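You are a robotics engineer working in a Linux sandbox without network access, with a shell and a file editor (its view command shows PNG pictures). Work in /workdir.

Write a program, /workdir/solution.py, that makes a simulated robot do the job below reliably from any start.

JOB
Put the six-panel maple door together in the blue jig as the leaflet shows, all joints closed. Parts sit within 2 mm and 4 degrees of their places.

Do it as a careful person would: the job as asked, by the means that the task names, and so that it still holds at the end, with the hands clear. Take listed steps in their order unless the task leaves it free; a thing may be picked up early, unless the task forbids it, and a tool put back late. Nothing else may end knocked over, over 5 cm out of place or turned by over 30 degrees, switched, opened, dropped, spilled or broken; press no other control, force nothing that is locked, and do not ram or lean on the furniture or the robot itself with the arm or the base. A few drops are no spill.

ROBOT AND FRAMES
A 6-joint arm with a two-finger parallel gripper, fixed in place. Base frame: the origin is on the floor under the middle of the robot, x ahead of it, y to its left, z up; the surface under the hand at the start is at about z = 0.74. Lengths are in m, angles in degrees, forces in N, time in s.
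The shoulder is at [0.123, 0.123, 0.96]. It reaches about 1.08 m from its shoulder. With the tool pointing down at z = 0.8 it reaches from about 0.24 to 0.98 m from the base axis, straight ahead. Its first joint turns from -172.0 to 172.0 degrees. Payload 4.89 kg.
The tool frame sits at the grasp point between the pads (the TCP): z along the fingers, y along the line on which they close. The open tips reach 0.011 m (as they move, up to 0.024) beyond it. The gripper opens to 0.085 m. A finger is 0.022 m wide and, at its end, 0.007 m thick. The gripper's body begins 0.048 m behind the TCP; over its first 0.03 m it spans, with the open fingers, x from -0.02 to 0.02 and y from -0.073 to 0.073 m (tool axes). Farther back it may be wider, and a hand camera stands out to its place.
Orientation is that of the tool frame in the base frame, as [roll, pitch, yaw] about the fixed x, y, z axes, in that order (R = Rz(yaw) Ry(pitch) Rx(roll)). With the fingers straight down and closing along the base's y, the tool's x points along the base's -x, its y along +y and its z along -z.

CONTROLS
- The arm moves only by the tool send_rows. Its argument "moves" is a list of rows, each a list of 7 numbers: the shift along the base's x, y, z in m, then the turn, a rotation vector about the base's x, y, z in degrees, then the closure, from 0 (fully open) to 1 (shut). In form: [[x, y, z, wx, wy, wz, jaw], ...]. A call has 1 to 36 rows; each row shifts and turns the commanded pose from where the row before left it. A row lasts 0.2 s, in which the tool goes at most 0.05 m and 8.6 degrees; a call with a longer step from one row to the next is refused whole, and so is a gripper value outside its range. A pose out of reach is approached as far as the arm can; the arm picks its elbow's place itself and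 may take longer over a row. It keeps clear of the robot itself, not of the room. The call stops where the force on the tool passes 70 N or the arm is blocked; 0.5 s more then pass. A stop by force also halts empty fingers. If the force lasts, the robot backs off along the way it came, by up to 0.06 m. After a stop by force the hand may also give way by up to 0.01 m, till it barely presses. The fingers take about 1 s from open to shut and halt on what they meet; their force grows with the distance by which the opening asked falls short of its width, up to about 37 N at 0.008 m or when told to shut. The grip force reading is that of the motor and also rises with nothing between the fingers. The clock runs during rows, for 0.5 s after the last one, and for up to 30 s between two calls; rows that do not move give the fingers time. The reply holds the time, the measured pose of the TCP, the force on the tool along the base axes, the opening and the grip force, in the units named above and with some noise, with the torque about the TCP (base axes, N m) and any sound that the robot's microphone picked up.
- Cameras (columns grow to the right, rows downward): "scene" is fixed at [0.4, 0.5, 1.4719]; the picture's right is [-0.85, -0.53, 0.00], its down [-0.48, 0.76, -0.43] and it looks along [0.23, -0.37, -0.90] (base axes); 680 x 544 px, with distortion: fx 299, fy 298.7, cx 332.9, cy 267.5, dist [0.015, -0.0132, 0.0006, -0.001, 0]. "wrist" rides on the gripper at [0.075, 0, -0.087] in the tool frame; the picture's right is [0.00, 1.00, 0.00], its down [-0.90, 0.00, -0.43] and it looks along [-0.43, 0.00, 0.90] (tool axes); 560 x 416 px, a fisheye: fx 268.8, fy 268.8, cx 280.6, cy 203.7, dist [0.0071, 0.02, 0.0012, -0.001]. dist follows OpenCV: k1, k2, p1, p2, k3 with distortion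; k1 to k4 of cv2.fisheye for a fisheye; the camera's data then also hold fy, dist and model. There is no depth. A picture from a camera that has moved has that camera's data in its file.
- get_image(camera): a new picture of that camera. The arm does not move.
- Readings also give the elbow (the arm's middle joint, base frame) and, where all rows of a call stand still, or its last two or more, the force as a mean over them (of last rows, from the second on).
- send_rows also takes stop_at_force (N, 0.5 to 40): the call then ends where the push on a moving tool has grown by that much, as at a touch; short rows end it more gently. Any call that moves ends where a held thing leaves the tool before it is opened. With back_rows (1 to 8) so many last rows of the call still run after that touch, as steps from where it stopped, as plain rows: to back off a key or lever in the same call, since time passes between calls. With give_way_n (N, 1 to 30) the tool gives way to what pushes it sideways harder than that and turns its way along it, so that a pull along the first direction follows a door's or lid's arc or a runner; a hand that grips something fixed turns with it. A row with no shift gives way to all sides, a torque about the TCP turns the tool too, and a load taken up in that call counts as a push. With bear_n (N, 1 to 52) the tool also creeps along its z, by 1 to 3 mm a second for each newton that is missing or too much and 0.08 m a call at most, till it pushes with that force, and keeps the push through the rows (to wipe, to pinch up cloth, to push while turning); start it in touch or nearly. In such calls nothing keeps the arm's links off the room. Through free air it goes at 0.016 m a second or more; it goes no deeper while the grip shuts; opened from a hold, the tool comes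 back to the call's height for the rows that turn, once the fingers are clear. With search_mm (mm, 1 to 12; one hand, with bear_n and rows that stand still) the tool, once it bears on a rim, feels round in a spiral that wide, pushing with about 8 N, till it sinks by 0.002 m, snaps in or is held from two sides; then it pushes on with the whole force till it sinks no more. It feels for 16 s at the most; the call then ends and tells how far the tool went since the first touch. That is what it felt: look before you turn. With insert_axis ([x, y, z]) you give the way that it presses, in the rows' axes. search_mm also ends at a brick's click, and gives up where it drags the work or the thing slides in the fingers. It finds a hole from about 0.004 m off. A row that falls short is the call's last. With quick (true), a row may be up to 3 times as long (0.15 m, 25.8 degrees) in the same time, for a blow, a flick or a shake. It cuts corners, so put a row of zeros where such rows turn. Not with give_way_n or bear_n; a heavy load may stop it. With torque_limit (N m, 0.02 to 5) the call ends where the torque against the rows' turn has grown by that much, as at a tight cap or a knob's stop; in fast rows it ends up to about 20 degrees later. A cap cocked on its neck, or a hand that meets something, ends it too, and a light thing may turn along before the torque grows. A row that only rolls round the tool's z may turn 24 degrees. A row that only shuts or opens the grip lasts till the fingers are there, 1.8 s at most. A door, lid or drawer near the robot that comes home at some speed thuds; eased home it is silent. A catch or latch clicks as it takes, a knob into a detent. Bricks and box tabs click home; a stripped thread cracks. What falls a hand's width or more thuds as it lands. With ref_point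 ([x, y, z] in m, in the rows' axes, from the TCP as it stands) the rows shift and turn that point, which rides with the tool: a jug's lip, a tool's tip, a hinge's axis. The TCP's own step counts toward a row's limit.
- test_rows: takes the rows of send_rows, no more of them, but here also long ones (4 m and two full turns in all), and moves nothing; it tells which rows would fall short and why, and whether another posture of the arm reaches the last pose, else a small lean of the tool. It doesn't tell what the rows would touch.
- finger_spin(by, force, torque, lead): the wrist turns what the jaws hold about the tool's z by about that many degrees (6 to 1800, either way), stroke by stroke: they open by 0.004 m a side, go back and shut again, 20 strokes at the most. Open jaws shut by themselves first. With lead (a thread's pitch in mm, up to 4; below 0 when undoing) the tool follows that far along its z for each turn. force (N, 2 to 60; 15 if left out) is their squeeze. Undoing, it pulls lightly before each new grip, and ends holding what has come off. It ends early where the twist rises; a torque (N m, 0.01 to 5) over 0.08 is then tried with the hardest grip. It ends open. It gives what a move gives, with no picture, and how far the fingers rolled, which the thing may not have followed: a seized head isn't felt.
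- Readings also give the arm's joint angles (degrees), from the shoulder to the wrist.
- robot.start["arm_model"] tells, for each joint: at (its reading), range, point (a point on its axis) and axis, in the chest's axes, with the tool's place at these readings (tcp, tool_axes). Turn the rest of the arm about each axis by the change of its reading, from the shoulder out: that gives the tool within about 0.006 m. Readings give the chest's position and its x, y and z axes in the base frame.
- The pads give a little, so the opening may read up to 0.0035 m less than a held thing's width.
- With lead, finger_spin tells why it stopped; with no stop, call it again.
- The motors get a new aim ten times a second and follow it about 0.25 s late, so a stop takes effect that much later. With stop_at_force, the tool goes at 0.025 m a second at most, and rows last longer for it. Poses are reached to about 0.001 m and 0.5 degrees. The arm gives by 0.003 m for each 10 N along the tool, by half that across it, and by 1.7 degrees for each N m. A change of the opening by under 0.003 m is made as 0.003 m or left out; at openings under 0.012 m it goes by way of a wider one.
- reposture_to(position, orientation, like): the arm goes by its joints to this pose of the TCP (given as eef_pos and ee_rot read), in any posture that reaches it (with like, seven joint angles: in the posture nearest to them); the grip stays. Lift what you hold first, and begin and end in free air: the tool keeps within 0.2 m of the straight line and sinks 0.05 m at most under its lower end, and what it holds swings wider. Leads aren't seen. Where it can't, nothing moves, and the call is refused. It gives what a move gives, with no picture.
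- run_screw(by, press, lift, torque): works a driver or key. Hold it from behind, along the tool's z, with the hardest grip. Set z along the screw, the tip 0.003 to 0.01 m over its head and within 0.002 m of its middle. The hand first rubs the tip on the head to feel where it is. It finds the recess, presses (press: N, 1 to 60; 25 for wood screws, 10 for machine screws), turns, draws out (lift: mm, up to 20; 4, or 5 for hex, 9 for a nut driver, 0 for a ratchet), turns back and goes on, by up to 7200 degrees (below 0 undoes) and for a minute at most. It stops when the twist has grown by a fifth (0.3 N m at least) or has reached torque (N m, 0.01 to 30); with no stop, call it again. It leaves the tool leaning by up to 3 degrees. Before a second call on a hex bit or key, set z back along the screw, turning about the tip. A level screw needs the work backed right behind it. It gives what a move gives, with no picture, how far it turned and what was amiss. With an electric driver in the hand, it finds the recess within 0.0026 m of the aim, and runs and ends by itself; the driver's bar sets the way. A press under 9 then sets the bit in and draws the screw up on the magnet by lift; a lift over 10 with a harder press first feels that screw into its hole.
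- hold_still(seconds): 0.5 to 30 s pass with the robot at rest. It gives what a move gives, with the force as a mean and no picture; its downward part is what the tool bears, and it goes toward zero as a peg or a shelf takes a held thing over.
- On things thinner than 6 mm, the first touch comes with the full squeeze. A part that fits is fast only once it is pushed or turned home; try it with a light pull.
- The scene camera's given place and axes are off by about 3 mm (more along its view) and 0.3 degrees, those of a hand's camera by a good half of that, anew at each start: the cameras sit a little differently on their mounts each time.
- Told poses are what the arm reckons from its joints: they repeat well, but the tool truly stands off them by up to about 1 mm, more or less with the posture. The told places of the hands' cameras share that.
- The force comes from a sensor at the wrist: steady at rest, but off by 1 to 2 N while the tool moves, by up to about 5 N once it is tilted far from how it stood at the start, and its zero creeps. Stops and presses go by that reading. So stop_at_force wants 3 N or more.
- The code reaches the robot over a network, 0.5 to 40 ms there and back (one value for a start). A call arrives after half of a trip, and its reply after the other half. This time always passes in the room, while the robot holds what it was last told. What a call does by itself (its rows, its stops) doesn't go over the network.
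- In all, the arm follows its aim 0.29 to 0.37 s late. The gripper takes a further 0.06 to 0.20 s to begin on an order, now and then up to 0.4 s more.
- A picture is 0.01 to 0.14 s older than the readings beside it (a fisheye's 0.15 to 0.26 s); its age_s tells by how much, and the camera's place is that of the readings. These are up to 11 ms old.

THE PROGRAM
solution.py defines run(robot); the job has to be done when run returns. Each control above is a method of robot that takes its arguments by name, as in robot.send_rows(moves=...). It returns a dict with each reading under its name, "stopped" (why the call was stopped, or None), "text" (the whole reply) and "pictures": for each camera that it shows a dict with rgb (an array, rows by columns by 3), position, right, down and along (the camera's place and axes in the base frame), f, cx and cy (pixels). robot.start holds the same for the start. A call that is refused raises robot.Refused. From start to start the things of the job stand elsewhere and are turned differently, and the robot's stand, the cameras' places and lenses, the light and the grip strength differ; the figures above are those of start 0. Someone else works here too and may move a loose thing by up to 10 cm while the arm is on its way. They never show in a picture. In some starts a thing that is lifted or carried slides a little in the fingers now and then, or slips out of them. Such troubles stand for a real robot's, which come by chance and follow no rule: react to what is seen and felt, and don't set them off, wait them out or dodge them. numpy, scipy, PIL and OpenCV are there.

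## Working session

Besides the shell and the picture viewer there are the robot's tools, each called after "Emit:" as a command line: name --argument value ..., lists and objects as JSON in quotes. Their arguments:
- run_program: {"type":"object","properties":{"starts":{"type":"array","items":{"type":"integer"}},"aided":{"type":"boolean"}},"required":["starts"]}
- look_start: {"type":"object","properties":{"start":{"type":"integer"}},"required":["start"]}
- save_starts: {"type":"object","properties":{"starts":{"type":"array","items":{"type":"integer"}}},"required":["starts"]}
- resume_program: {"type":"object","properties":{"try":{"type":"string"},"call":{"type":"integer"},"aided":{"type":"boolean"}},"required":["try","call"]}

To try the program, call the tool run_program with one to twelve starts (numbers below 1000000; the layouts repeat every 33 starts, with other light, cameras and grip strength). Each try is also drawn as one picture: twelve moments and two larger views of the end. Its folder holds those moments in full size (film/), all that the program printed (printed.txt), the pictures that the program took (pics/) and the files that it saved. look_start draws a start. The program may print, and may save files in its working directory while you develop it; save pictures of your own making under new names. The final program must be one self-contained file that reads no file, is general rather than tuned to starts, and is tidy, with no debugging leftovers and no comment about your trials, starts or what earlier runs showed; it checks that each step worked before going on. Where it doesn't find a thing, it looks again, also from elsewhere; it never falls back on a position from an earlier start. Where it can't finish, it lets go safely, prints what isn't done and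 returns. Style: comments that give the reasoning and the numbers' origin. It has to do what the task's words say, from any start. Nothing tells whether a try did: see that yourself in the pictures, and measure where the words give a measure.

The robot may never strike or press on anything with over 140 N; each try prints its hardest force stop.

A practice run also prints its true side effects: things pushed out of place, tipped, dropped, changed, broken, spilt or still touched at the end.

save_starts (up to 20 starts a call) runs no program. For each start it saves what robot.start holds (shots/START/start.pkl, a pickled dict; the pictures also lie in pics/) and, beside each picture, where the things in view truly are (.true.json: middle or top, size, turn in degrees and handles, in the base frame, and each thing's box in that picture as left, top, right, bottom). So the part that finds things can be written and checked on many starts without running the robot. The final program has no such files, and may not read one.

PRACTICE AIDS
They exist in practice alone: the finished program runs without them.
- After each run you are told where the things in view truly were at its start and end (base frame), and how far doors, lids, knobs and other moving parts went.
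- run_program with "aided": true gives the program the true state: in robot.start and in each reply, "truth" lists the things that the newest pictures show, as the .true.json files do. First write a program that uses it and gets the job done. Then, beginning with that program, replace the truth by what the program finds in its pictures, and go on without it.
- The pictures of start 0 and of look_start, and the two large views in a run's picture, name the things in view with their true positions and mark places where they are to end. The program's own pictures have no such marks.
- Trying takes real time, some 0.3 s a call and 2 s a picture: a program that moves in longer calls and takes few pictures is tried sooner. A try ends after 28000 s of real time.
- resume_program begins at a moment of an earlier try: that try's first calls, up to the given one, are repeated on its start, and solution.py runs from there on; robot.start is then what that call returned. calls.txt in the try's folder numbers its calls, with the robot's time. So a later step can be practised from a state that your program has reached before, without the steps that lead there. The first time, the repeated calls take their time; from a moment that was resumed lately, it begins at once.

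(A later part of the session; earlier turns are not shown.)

View /workdir/view/a.png

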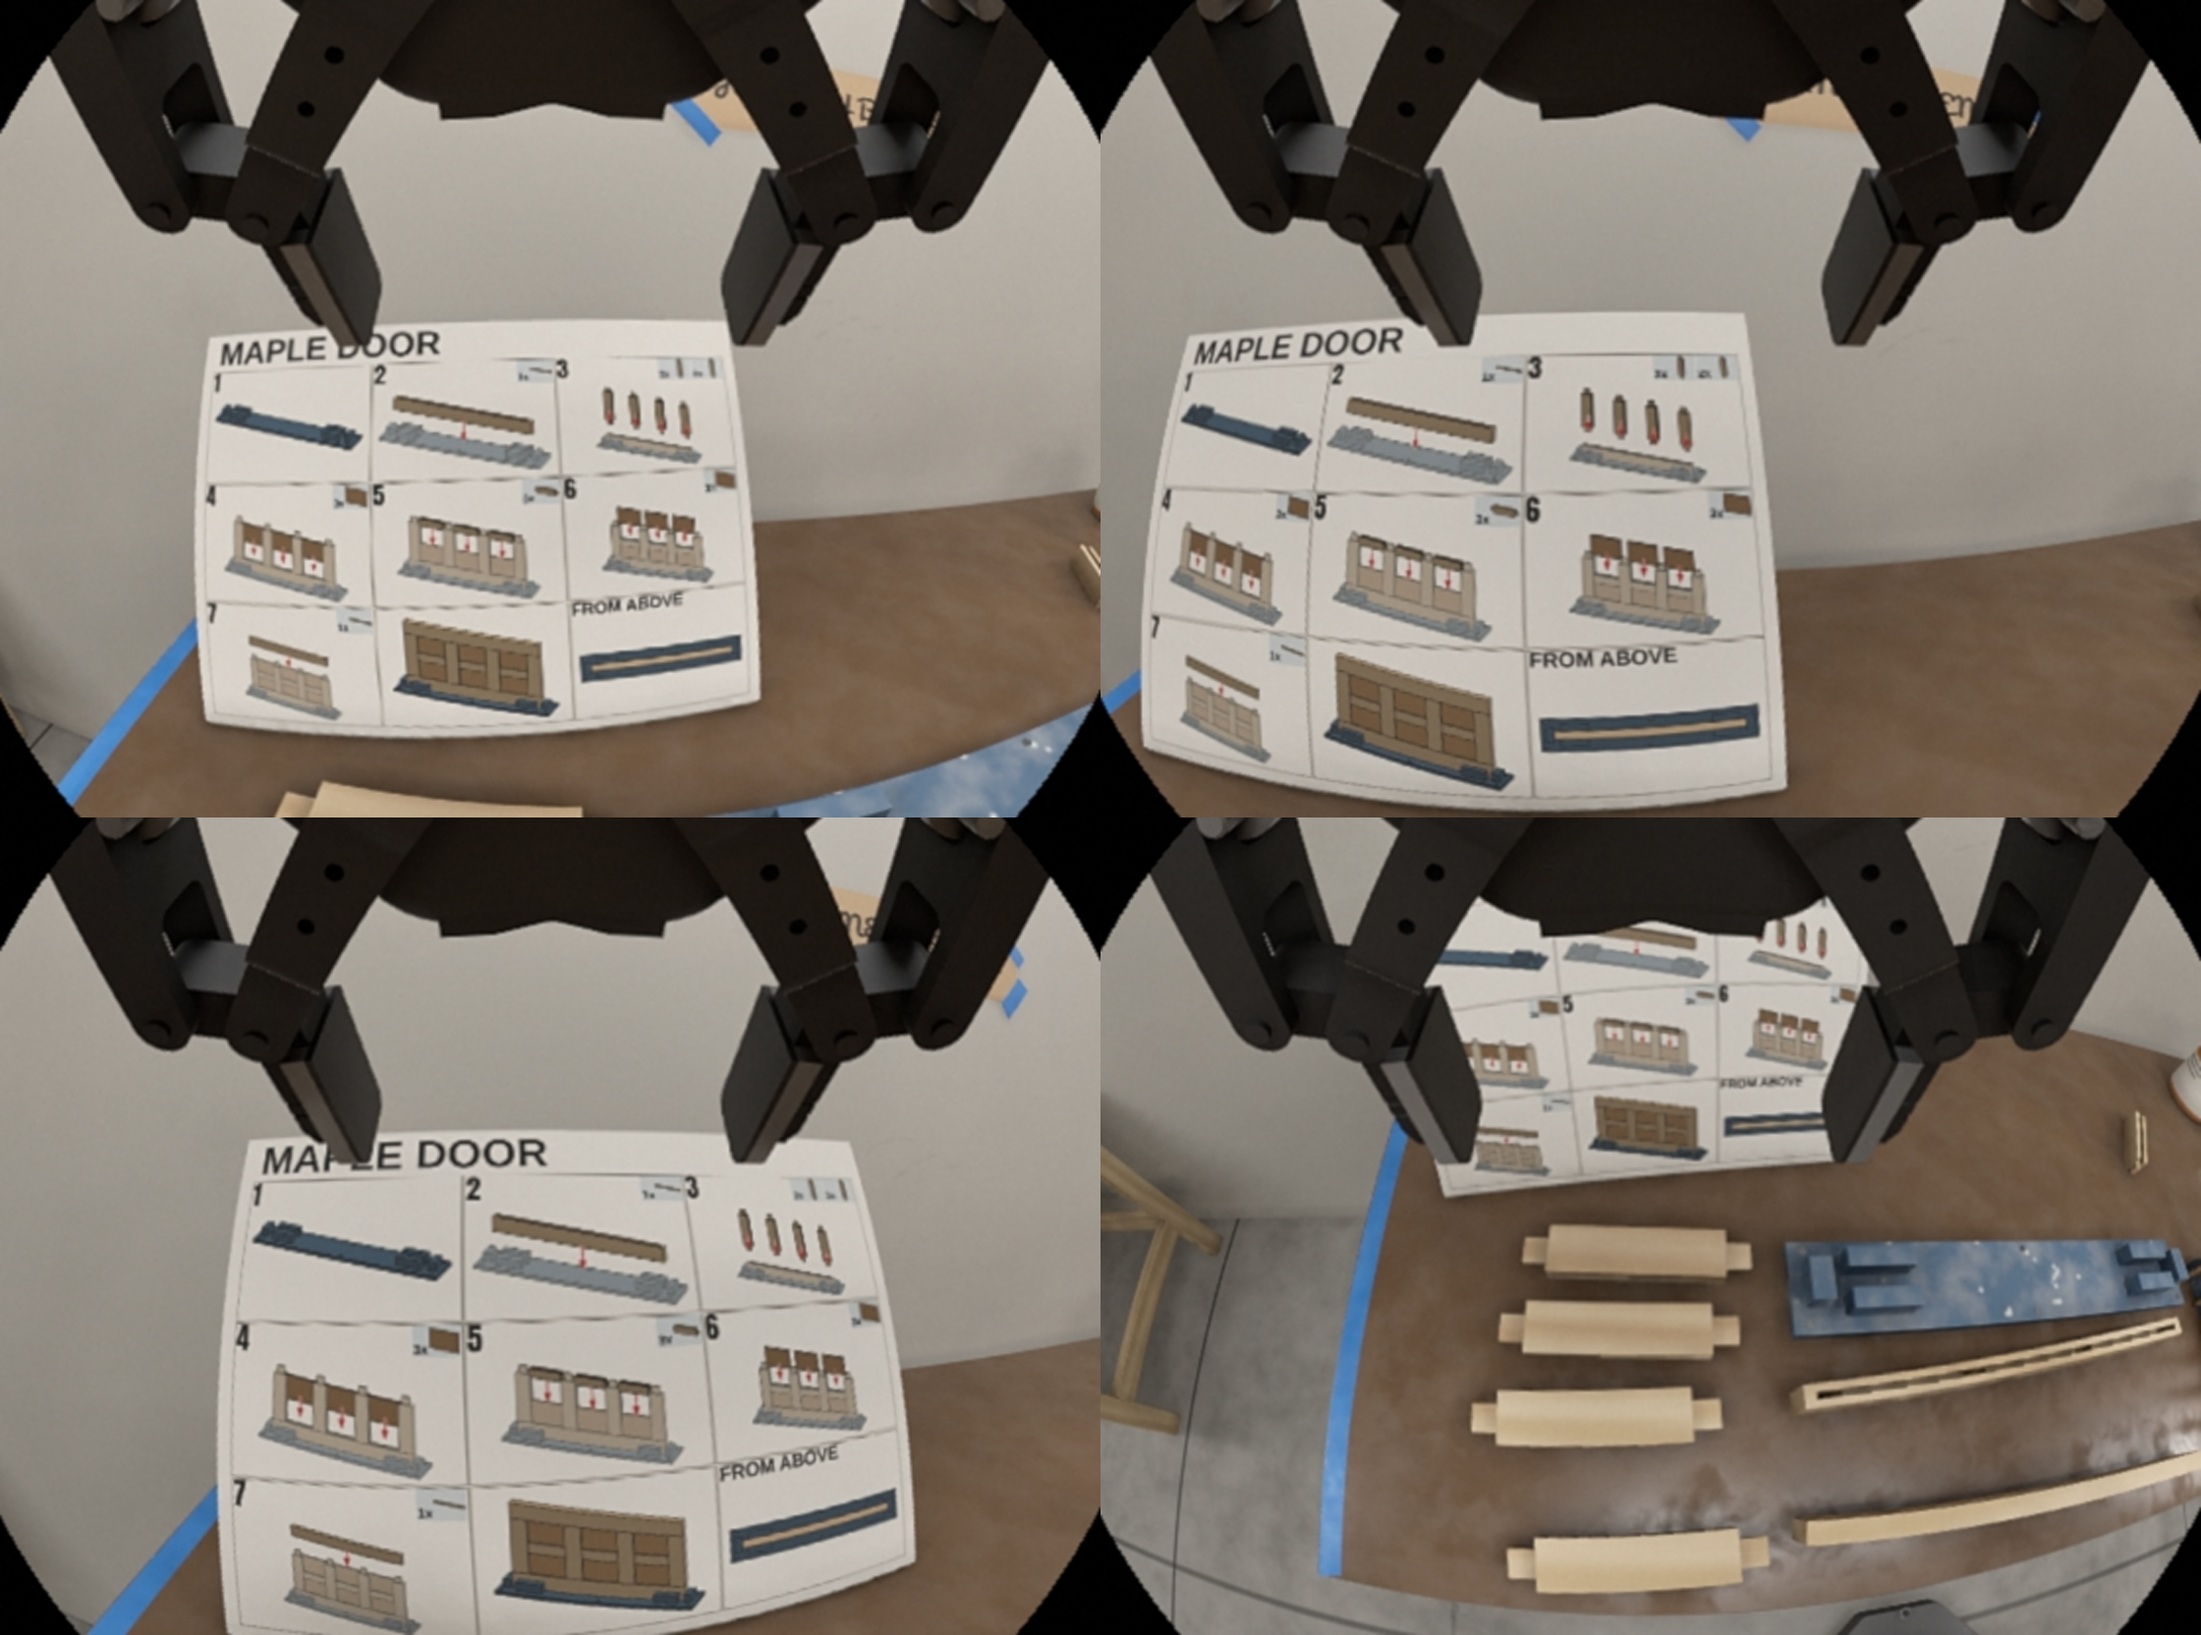

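View /workdir/view/b.png

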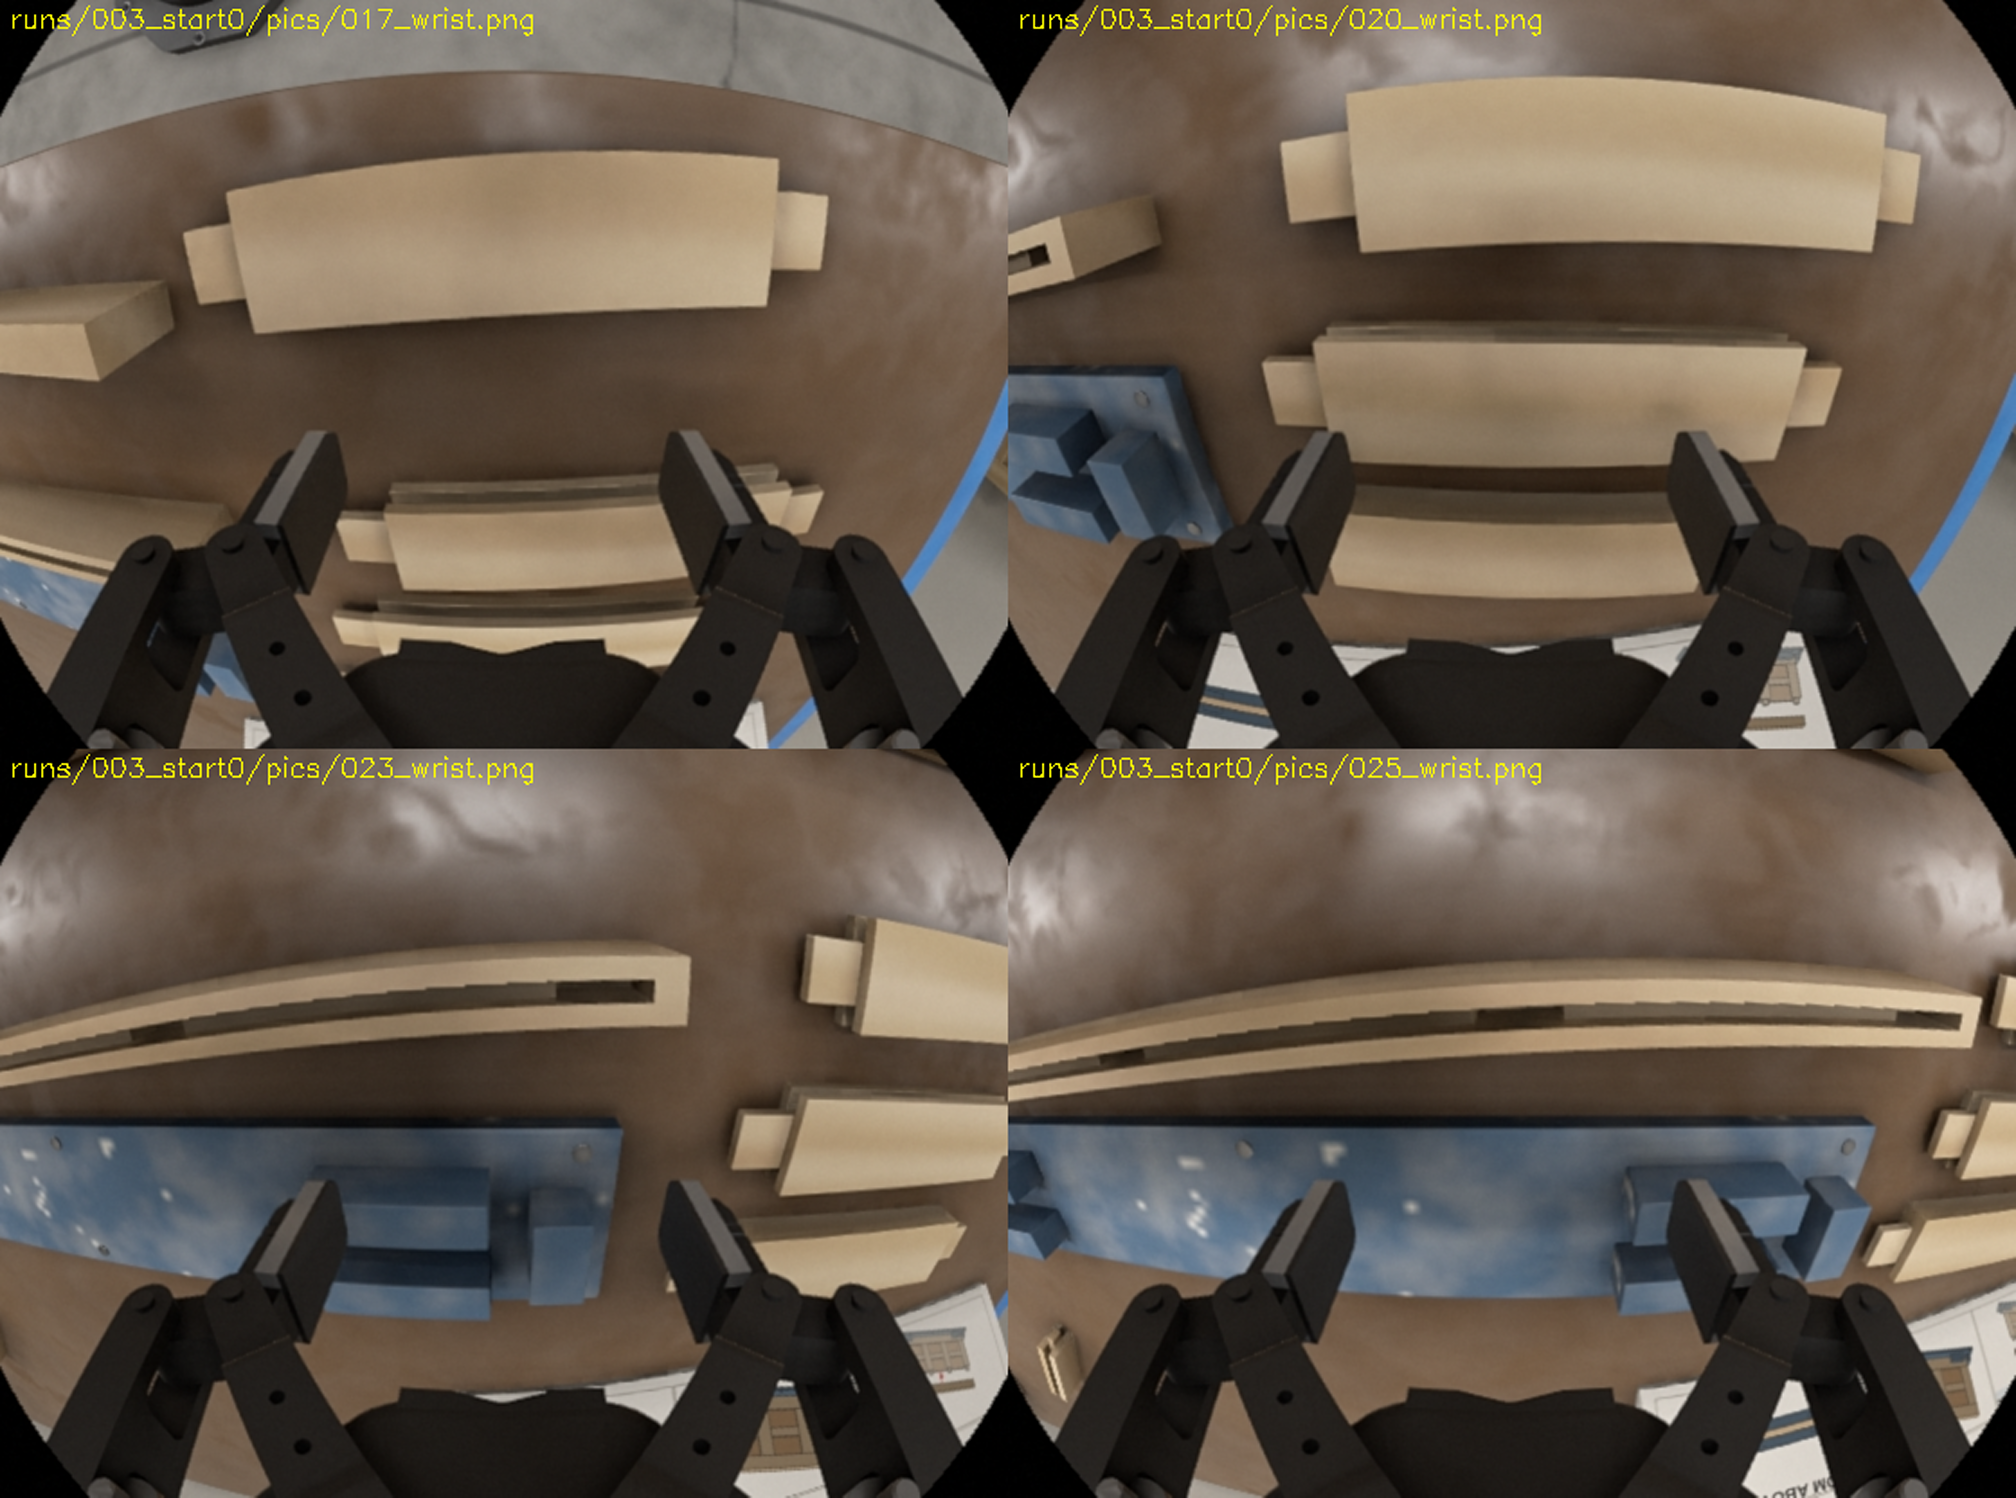

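View /workdir/view/c.png

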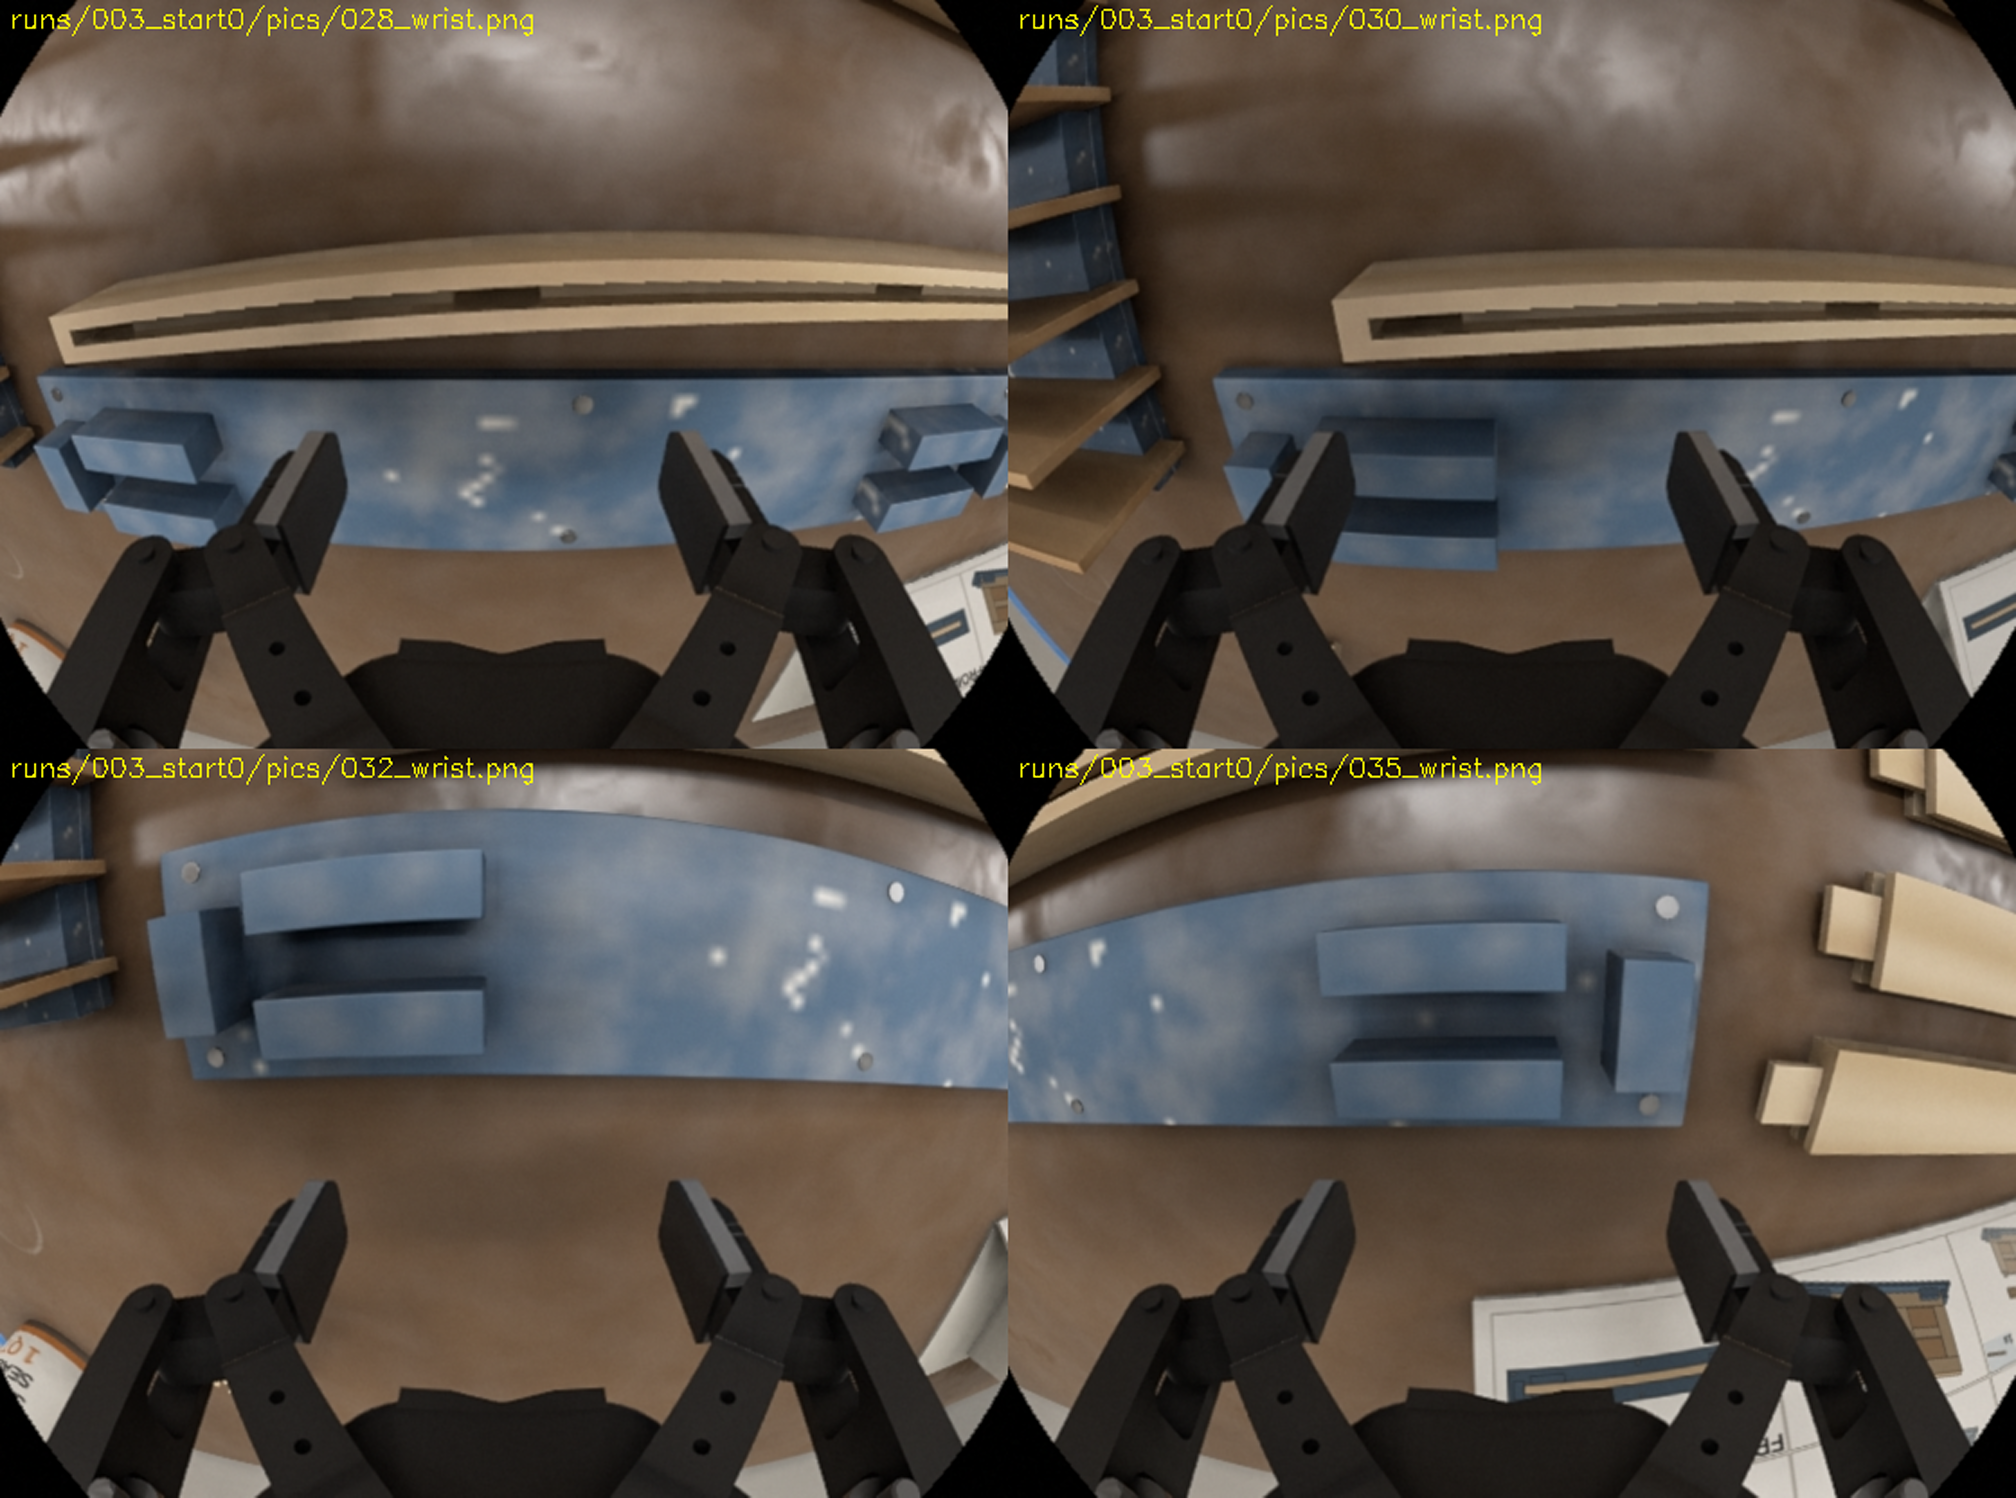

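View /workdir/view/d.png

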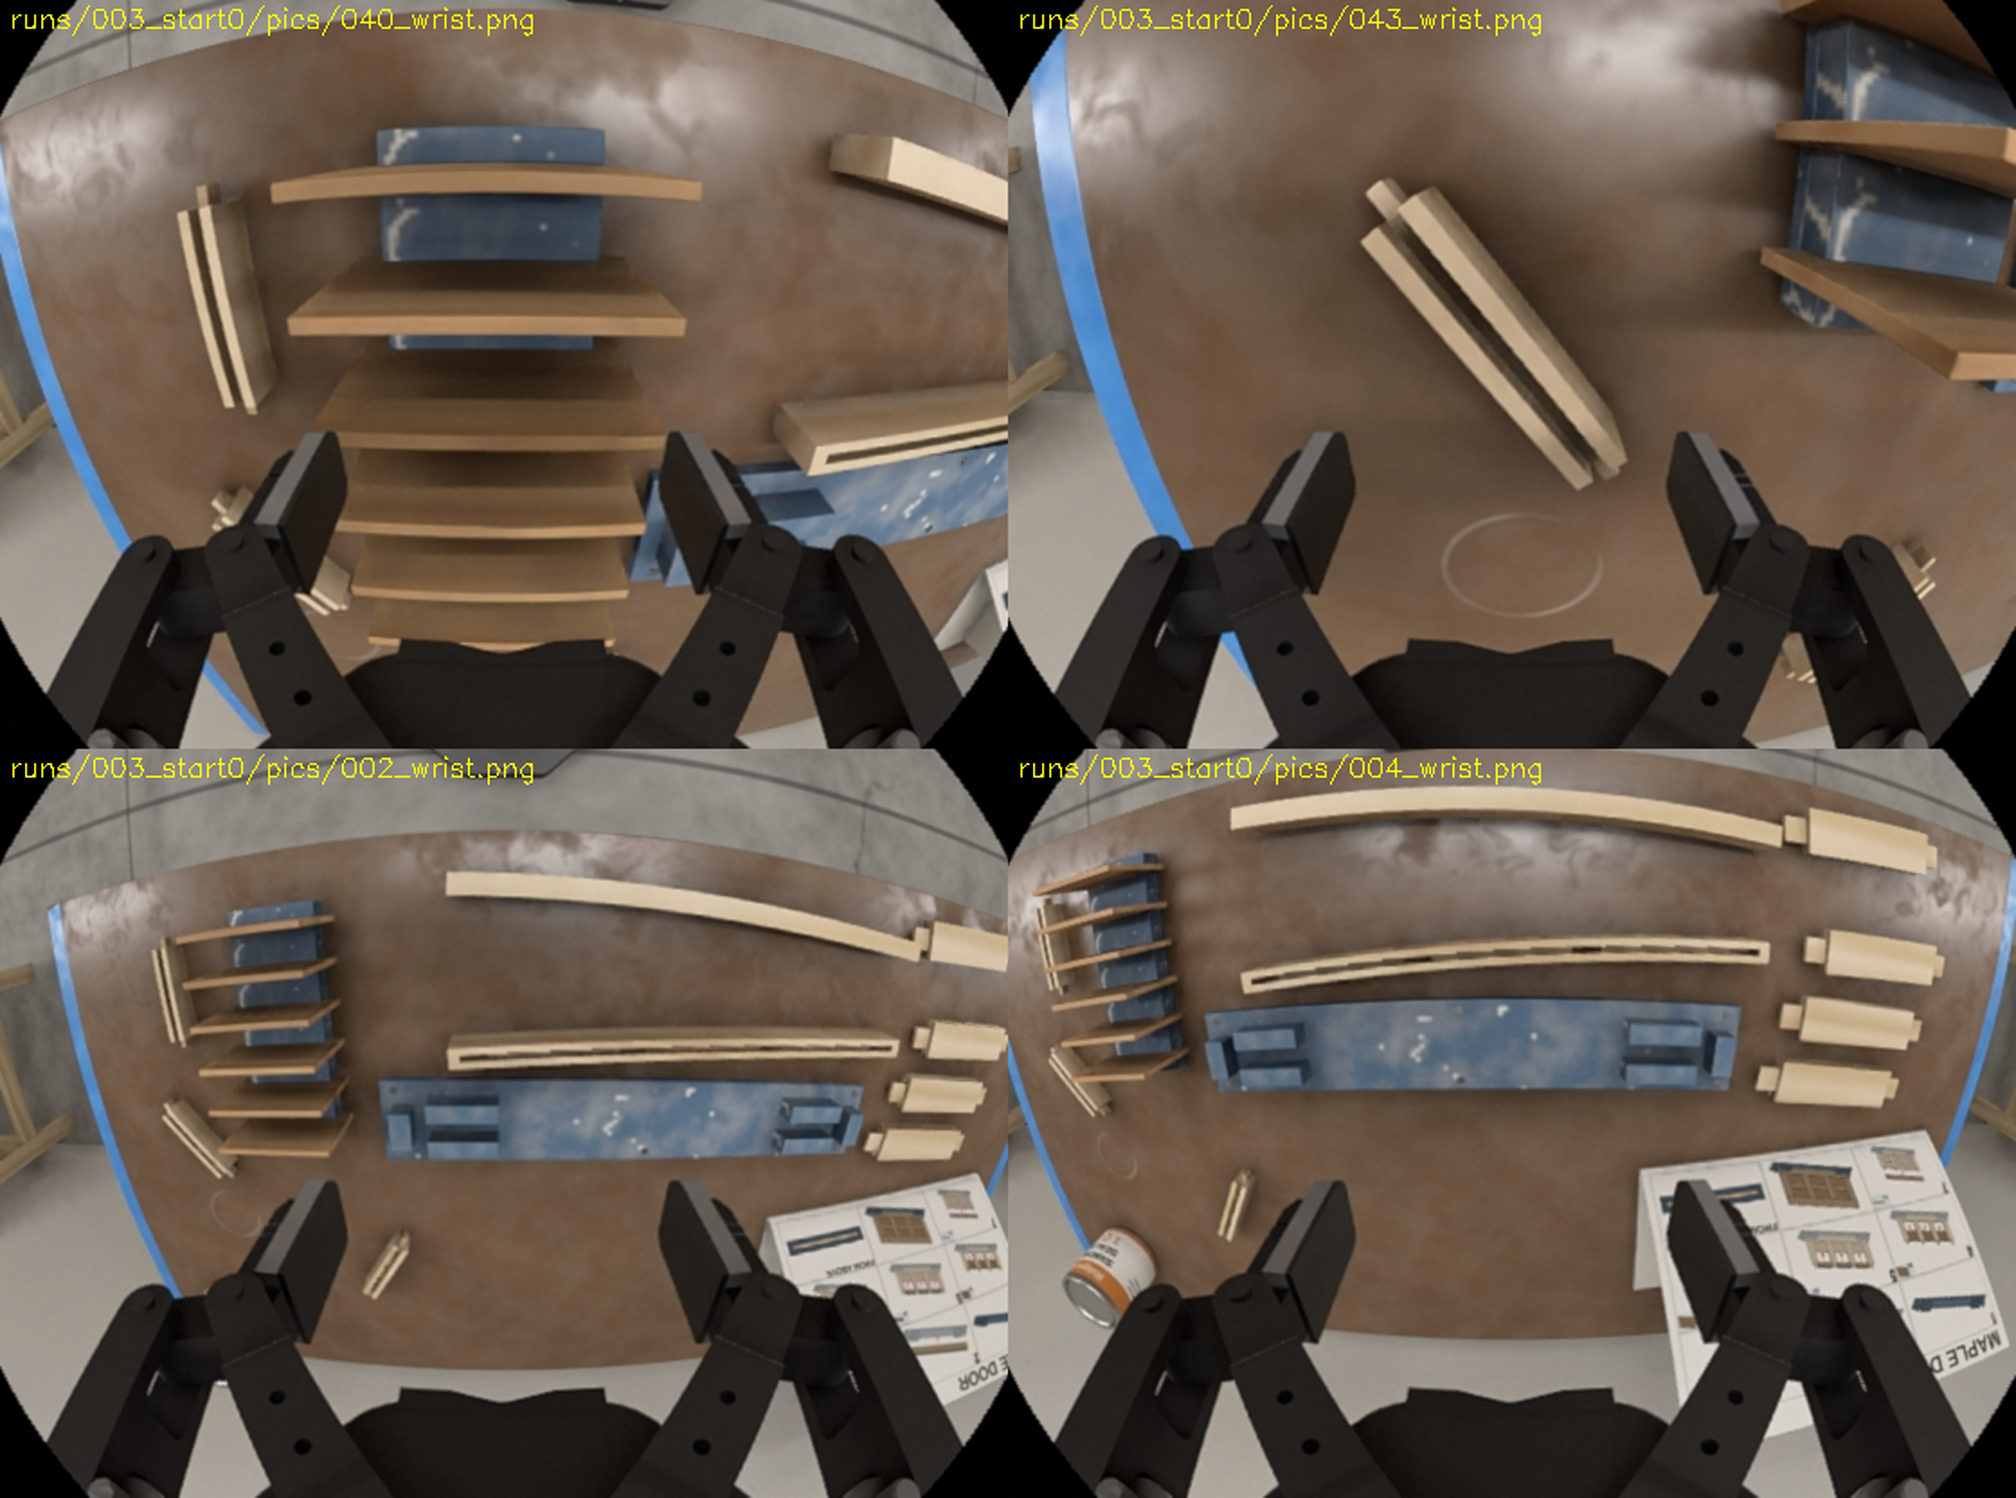

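```bash
cd /workdir; cat runs/003_start0/pics/023_wrist.json; echo; cat > tools.py <<'E'
import json,cv2,numpy as np
def load(f):
    d=json.load(open(f[:-4]+'.json')); d['rgb']=cv2.imread(f)[:,:,::-1].copy(); return d
def proj(d,P):
    R=np.stack([d['right'],d['down'],d['along']],1); u,_,v=np.linalg.svd(R); R=u@v
    c=(np.asarray(P)-d['position'])@R
    if d['model']=='fisheye':
        r=np.hypot(c[...,0],c[...,1]); t=np.arctan2(r,c[...,2]); k=d['dist']
        td=t*(1+k[0]*t**2+k[1]*t**4+k[2]*t**6+k[3]*t**8); s=td/np.maximum(r,1e-9)
        return np.stack([d['cx']+d['f']*s*c[...,0],d['cy']+d['fy']*s*c[...,1]],-1)
    x,y=c[...,0]/c[...,2],c[...,1]/c[...,2]; r2=x*x+y*y;k=d['dist']; q=1+k[0]*r2+k[1]*r2**2+k[4]*r2**3
    return np.stack([d['cx']+d['f']*(x*q+2*k[2]*x*y+k[3]*(r2+2*x*x)),d['cy']+d['fy']*(y*q+k[2]*(r2+2*y*y)+2*k[3]*x*y)],-1)
def ortho(d,c,yaw,L,W,res=0.0001,grid=0.01):
    a=np.radians(yaw); e1=np.array([np.cos(a),np.sin(a),0]); e2=np.array([np.sin(a),-np.cos(a),0])
    u=np.arange(-L/2,L/2,res); v=np.arange(-W/2,W/2,res)
    P=np.array(c)+u[None,:,None]*e1+v[:,None,None]*e2
    m=proj(d,P).astype(np.float32)
    im=cv2.remap(d['rgb'],m[...,0],m[...,1],cv2.INTER_CUBIC)[:,:,::-1].copy()
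    if grid:
        for g in np.arange(-np.floor(L/2/grid),L/2/grid):
            x=int(round((g*grid+L/2)/res)); cv2.line(im,(x,0),(x,12),(0,255,0),1); cv2.putText(im,'%d'%round(g*grid*1000),(x+2,22),0,0.4,(0,255,0))
        for g in np.arange(-np.floor(W/2/grid),W/2/grid):
            y=int(round((g*grid+W/2)/res)); cv2.line(im,(0,y),(12,y),(0,255,0),1); cv2.putText(im,'%d'%round(g*grid*1000),(14,y+4),0,0.4,(0,255,0))
    return im
E
python3 -c "
from tools import *
P='runs/003_start0/pics/%03d_wrist.png'
a=np.radians(93);e=np.array([np.cos(a),np.sin(a),0]);c=np.array([0.65,0.19,0.785])
A=ortho(load(P%23),c+0.2*e,93,0.12,0.03)
B=ortho(load(P%25),c+0.07*e,93,0.12,0.03)
C=ortho(load(P%30),c-0.2*e,93,0.12,0.03)
cv2.imwrite('view/a.png',np.vstack([A,B,C]))
"
```

```text
{"position": [0.6143, 0.3797, 0.9068], "right": [-0.0014, 1.0, -0.0018], "down": [0.9027, 0.002, 0.4303], "along": [0.4303, -0.0011, -0.9027], "f": 268.8, "cx": 280.6, "cy": 203.7, "fy": 268.8, "dist": [0.0071, 0.02, 0.0012, -0.001], "model": "fisheye", "age_s": 0.249}
```

View /workdir/view/a.png

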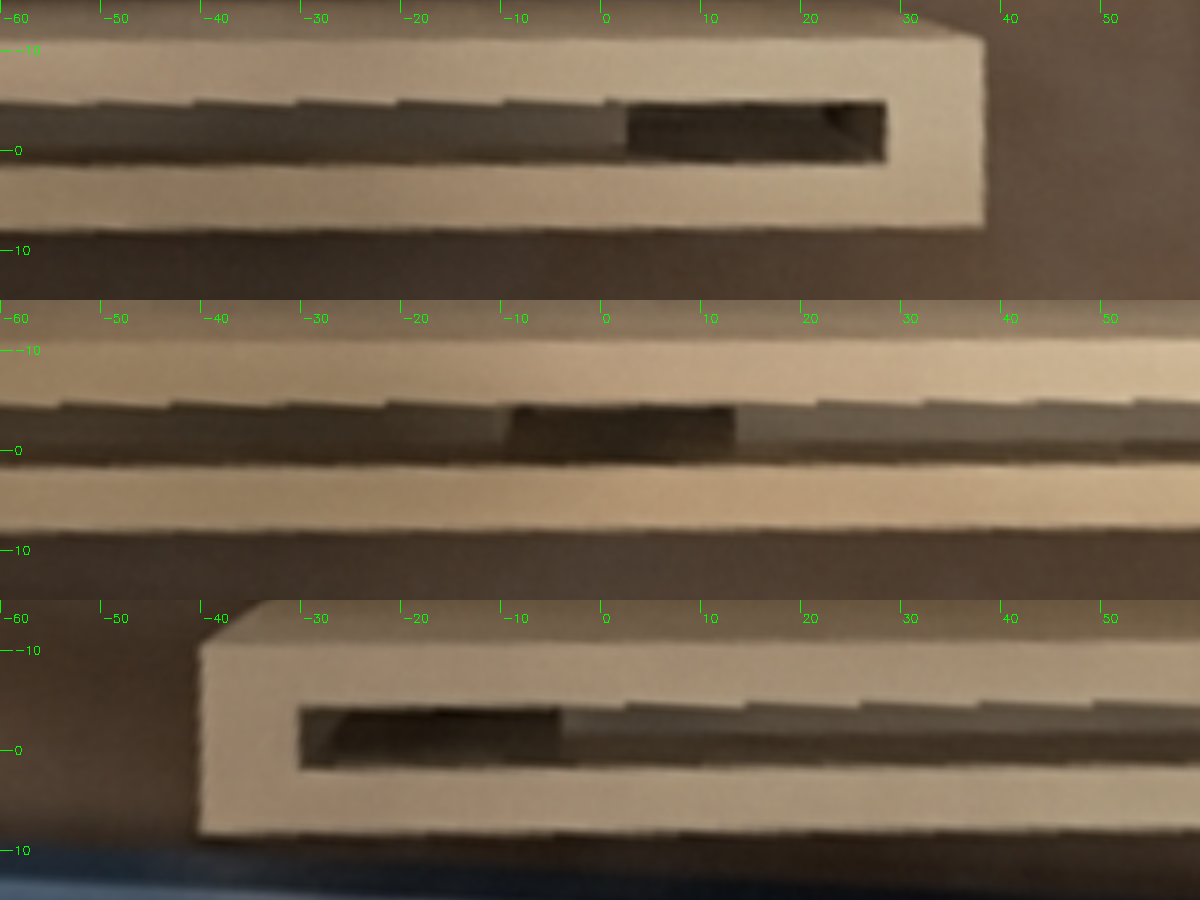

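```bash
cd /workdir; cat > solution.py <<'E'
import numpy as np, pickle, os
from scipy.spatial.transform import Rotation as Rot
def RR(r): return Rot.from_euler('xyz',r['ee_rot'],degrees=True).as_matrix()
def down(yaw,tilt=0):
    # camera side points along yaw
    return (Rot.from_euler('z',yaw,degrees=True)*Rot.from_euler('y',-tilt,degrees=True)).as_matrix()@np.diag([1.,-1,-1])
class A:
    def __init__(s,robot):
        s.r=robot; s.last=robot.start; s.p=np.array(s.last['eef_pos']); s.R=RR(s.last); s.jaw=0; s.n=0
    def move(s,p,R=None,still=3,**k):
        if R is None: R=s.R
        d=np.array(p)-s.p; w=Rot.from_matrix(R@s.R.T).as_rotvec(degrees=True)
        n=int(max(1,np.ceil(np.linalg.norm(d)/0.04),np.ceil(np.linalg.norm(w)/8)))
        rows=[[*(d/n),*(w/n),s.jaw]]*n+[[0,0,0,0,0,0,s.jaw]]*still
        rows=[[float(x) for x in r] for r in rows]
        s.last=s.r.send_rows(moves=rows,**k); s.p=np.array(p,float); s.R=R
        L=s.last
        print('move',np.round(p,4),'err',np.round((np.array(L['eef_pos'])-p)*1e3,1),np.round(Rot.from_matrix(RR(L)@R.T).as_rotvec(degrees=True),2),L['ft_force'],L['torque'],L['gripper_width'],L['finger_force'],L['stopped'])
    def pic(s,c='wrist'):
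        r=s.r.get_image(camera=c)
        return r
def run(robot):
    print(os.getcwd(),os.listdir('.'),os.path.exists('/workdir/tools.py'))
    a=A(robot)
    a.move([0.62,0.1,1.0],down(180))
    for i in range(3): a.move(a.p)
    for i in range(6): a.move(a.p+[0.0002,0,0],still=0)
    for i in range(6): a.move(a.p+[0,-0.0002,0],still=0)
    for i in range(4): a.move(a.p+[0,0,0.0002],still=0)
    for j in (0.2,0.4,0.6,0.7,0.8,0.9,1.0,0):
        a.jaw=j; a.move(a.p,still=5)
    # jig from several sides
    for p,yaw,t in (([0.80,0.0,0.86],180,0),([0.80,0.17,0.9],180,0),([0.78,0.36,0.86],180,0),([0.74,0.30,0.86],90,0),([0.74,0.1,0.86],90,0),([0.74,-0.05,0.88],90,0),([0.70,0.0,0.88],180,0),([0.74,0.05,0.86],-90,0),([0.74,0.25,0.86],-90,0),([0.74,0.42,0.86],-90,0),([0.72,0.38,0.86],180,-30),([0.72,0.0,0.86],180,-30),([0.68,0.0,0.81],180,-45),([0.68,0.38,0.81],180,-45)):
        a.move(p,down(yaw,t)); a.pic()
    # rails from the end and the sides
    a.move([0.6,0.45,0.88],down(180))
    a.move([0.626,0.53,0.80],down(-90,0)); a.pic()
    a.move([0.626,0.53,0.82],down(-90,-35)); a.pic()
    a.move([0.51,0.50,0.84],down(-90,-35)); a.pic()
    a.move([0.51,0.55,0.84],down(180,0));
    a.move([0.51,0.55,0.79],down(180,-30)); a.pic()
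    a.move([0.6,0.55,0.80],down(180,-30)); a.pic()
    a.move([0.65,0.50,0.80],down(180,0)); a.pic()
    a.move([0.6,0.4,0.95],down(180,0))
    # hand near the scene camera
    a.move([0.5,0.33,1.15],down(180,0)); a.pic('scene')
    a.move([0.5,0.33,1.2],down(180,-70)); a.pic('scene')
    a.move([0.5,0.33,1.2],down(90,0));  a.pic('scene')
    a.jaw=0.8
    a.move([0.5,0.33,1.25],down(90,70));  a.pic('scene')
    a.move([0.5,0.33,1.25],down(90,70)@Rot.from_euler('z',90,degrees=True).as_matrix());  a.pic('scene')
    a.jaw=0
    a.move([0.5,0.33,1.1],down(180,0))
    a.move([0.6,-0.34,1.0],down(180,0))
    a.move([0.66,-0.344,0.80],down(180,0)); a.pic()
    a.move([0.66,-0.344,0.92],down(180,0))
    a.move([0.6,-0.42,0.88],down(-90,0))
    a.move([0.589,-0.35,0.83],down(-90,-30)); a.pic()
    a.move([0.6,-0.42,0.95],down(-90,0))
E
```

```text
(no output)
```

Emit:
run_program --starts '[0]' --aided true

```text
start 0: the program ran to its end; ended at 145 s after 90 calls; force stops 0; side effects: none; picture: runs/004_start0/film.png
truly, at the start (base frame, m): maple stile middle [0.65, 0.19, 0.762], turned -87.0 degrees; maple stile middle [0.52, 0.194, 0.762], turned -92.0 degrees; end rail middle [0.508, 0.56, 0.749], turned 3.0 degrees; middle rail middle [0.626, 0.596, 0.749], turned 2.0 degrees; middle rail middle [0.702, 0.578, 0.749], turned 0.0 degrees; end rail middle [0.774, 0.563, 0.749], turned -2.0 degrees; door panel middle [0.533, -0.215, 0.79], turned -90.0 degrees; door panel middle [0.573, -0.215, 0.79], turned -90.0 degrees; door panel middle [0.613, -0.215, 0.79], turned -90.0 degrees; door panel middle [0.653, -0.216, 0.79], turned -90.0 degrees; door panel middle [0.693, -0.216, 0.79], turned -90.0 degrees; door panel middle [0.733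, -0.216, 0.79], turned -90.0 degrees; maple muntin middle [0.937, -0.146, 0.755], turned -32.0 degrees; maple muntin middle [0.589, -0.344, 0.755], turned 2.0 degrees; maple muntin middle [0.761, -0.356, 0.755], turned 37.0 degrees; panel holder middle [0.633, -0.216, 0.752], turned -90.0 degrees
truly, at the end (base frame, m): maple stile middle [0.65, 0.19, 0.762], turned -87.0 degrees; maple stile middle [0.52, 0.194, 0.762], turned -92.0 degrees; end rail middle [0.508, 0.56, 0.749], turned 3.0 degrees; middle rail middle [0.626, 0.596, 0.749], turned 2.0 degrees; middle rail middle [0.702, 0.578, 0.749], turned 0.0 degrees; end rail middle [0.774, 0.563, 0.749], turned -2.0 degrees; door panel middle [0.533, -0.215, 0.79], turned -90.0 degrees; door panel middle [0.573, -0.215, 0.79], turned -90.0 degrees; door panel middle [0.613, -0.215, 0.79], turned -90.0 degrees; door panel middle [0.653, -0.216, 0.79], turned -90.0 degrees; door panel middle [0.693, -0.216, 0.79], turned -90.0 degrees; door panel middle [0.733, -0.216, 0.79], turned -90.0 degrees; maple muntin middle [0.937, -0.146, 0.755], turned -32.0 degrees; maple muntin middle [0.589, -0.344, 0.755], turned 2.0 degrees; maple muntin middle [0.761, -0.356, 0.755], turned 37.0 degrees; panel holder middle [0.633, -0.216, 0.752], turned -90.0 degrees
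[0.68 0.38 0.81] err [-0.5  1.3 -0.3] [-0.   0.2  0.1] [0.1, -0.9, 0.3] [0.17, 0.09, 0.08] 0.0853 0.1 None
move [0.6  0.45 0.88] err [-0.5  1.  -0.4] [ 0.  -0.1  0.2] [0.4, -0.5, -0.2] [0.08, 0.07, 0.0] 0.0853 0.1 None
move [0.626 0.53  0.8  ] err [ 0.2  1.5 -0.8] [-0.2 -0.1  0.2] [0.0, -0.3, -0.1] [0.05, -0.01, 0.01] 0.0853 0.1 None
move [0.626 0.53  0.82 ] err [ 0.   1.9 -0.4] [-0.1   0.08  0.06] [0.5, -0.6, -0.7] [0.12, 0.07, 0.08] 0.0853 0.0 None
move [0.51 0.5  0.84] err [-0.3  1.5 -0.6] [-0.1   0.08  0.06] [2.4, -0.1, -0.2] [0.03, 0.27, 0.23] 0.0853 0.1 None
move [0.51 0.55 0.84] err [-0.1  1.6 -0.5] [ 0.  -0.2  0.3] [0.3, 0.0, 0.0] [0.01, 0.04, 0.0] 0.0853 0.1 None
move [0.51 0.55 0.79] err [-0.3  2.  -0.4] [ 0.  -0.2  0.2] [0.0, -0.2, 0.5] [0.08, 0.06, 0.01] 0.0853 0.1 None
move [0.6  0.55 0.8 ] err [-0.2  2.2 -0.6] [ 0.  -0.2  0.2] [-0.4, -0.3, 0.1] [0.1, -0.01, 0.01] 0.0853 0.1 None
move [0.65 0.5  0.8 ] err [-0.3  2.2 -0.5] [ 0.2 -0.2  0.2] [-0.2, -0.3, 0.0] [0.05, -0.03, 0.0] 0.0853 0.1 None
move [0.6  0.4  0.95] err [-0.1  1.8 -0.7] [ 0.2 -0.2  0.2] [-0.4, 0.2, -0.2] [-0.01, -0.05, -0.02] 0.0853 0.1 None
move [0.5  0.33 1.15] err [-0.4  2.1 -1.1] [ 0.2 -0.2  0.2] [-0.2, 0.3, -0.5] [-0.04, -0.03, 0.0] 0.0853 0.1 None
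move [0.5  0.33 1.2 ] err [-0.3  1.9 -0.7] [ 0.  -0.2  0.2] [0.5, -1.3, -0.5] [0.17, 0.11, 0.14] 0.0853 0.0 None
move [0.5  0.33 1.2 ] err [-0.6  2.1 -0.1] [-0.1 -0.   0.1] [0.3, -0.2, -0.1] [0.03, 0.04, 0.01] 0.0853 0.1 None
move [0.5  0.33 1.25] err [0.1 1.8 0.1] [-0.2  -0.14  0.22] [2.1, -1.0, -1.2] [0.19, 0.18, 0.33] 0.0172 0.1 None
move [0.5  0.33 1.25] err [0.2 1.6 0. ] [ 0.1 -0.1  0.1] [2.8, -0.5, -0.4] [0.06, 0.22, 0.44] 0.0172 0.1 None
move [0.5  0.33 1.1 ] err [-0.1  1.9  0.9] [ 0.  -0.1  0.2] [0.2, 0.0, 0.4] [0.0, 0.02, 0.01] 0.0853 0.1 None
move [ 0.6  -0.34  1.  ] err [ 0.6  2.2 -0.6] [ 0.  -0.1  0.2] [0.1, 0.3, 0.0] [-0.05, 0.0, 0.01] 0.0853 0.1 None
move [ 0.66  -0.344  0.8  ] err [ 0.7  1.8 -0.8] [ 0.  -0.1  0.2] [0.3, 0.1, 0.6] [-0.01, 0.04, 0.0] 0.0853 0.0 None
move [ 0.66  -0.344  0.92 ] err [ 0.4  2.3 -0.4] [ 0.  -0.1  0.2] [0.3, 0.1, -0.5] [-0.01, 0.02, -0.01] 0.0853 0.0 None
move [ 0.6  -0.42  0.88] err [0.7 2.3 0.4] [ 0.2 -0.1 -0.2] [0.3, 0.4, 0.2] [-0.07, 0.04, 0.0] 0.0853 0.1 None
move [ 0.589 -0.35   0.83 ] err [0.4 2.2 0.2] [-0.1 -0.   0.3] [1.1, -0.2, -0.1] [0.01, 0.14, 0.13] 0.0853 0.0 None
move [ 0.6  -0.42  0.95] err [1.  2.3 0.3] [ 0.1 -0.1  0.3] [0.4, 0.4, -0.3] [-0.04, 0.06, -0.01] 0.0853 0.1 None
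```

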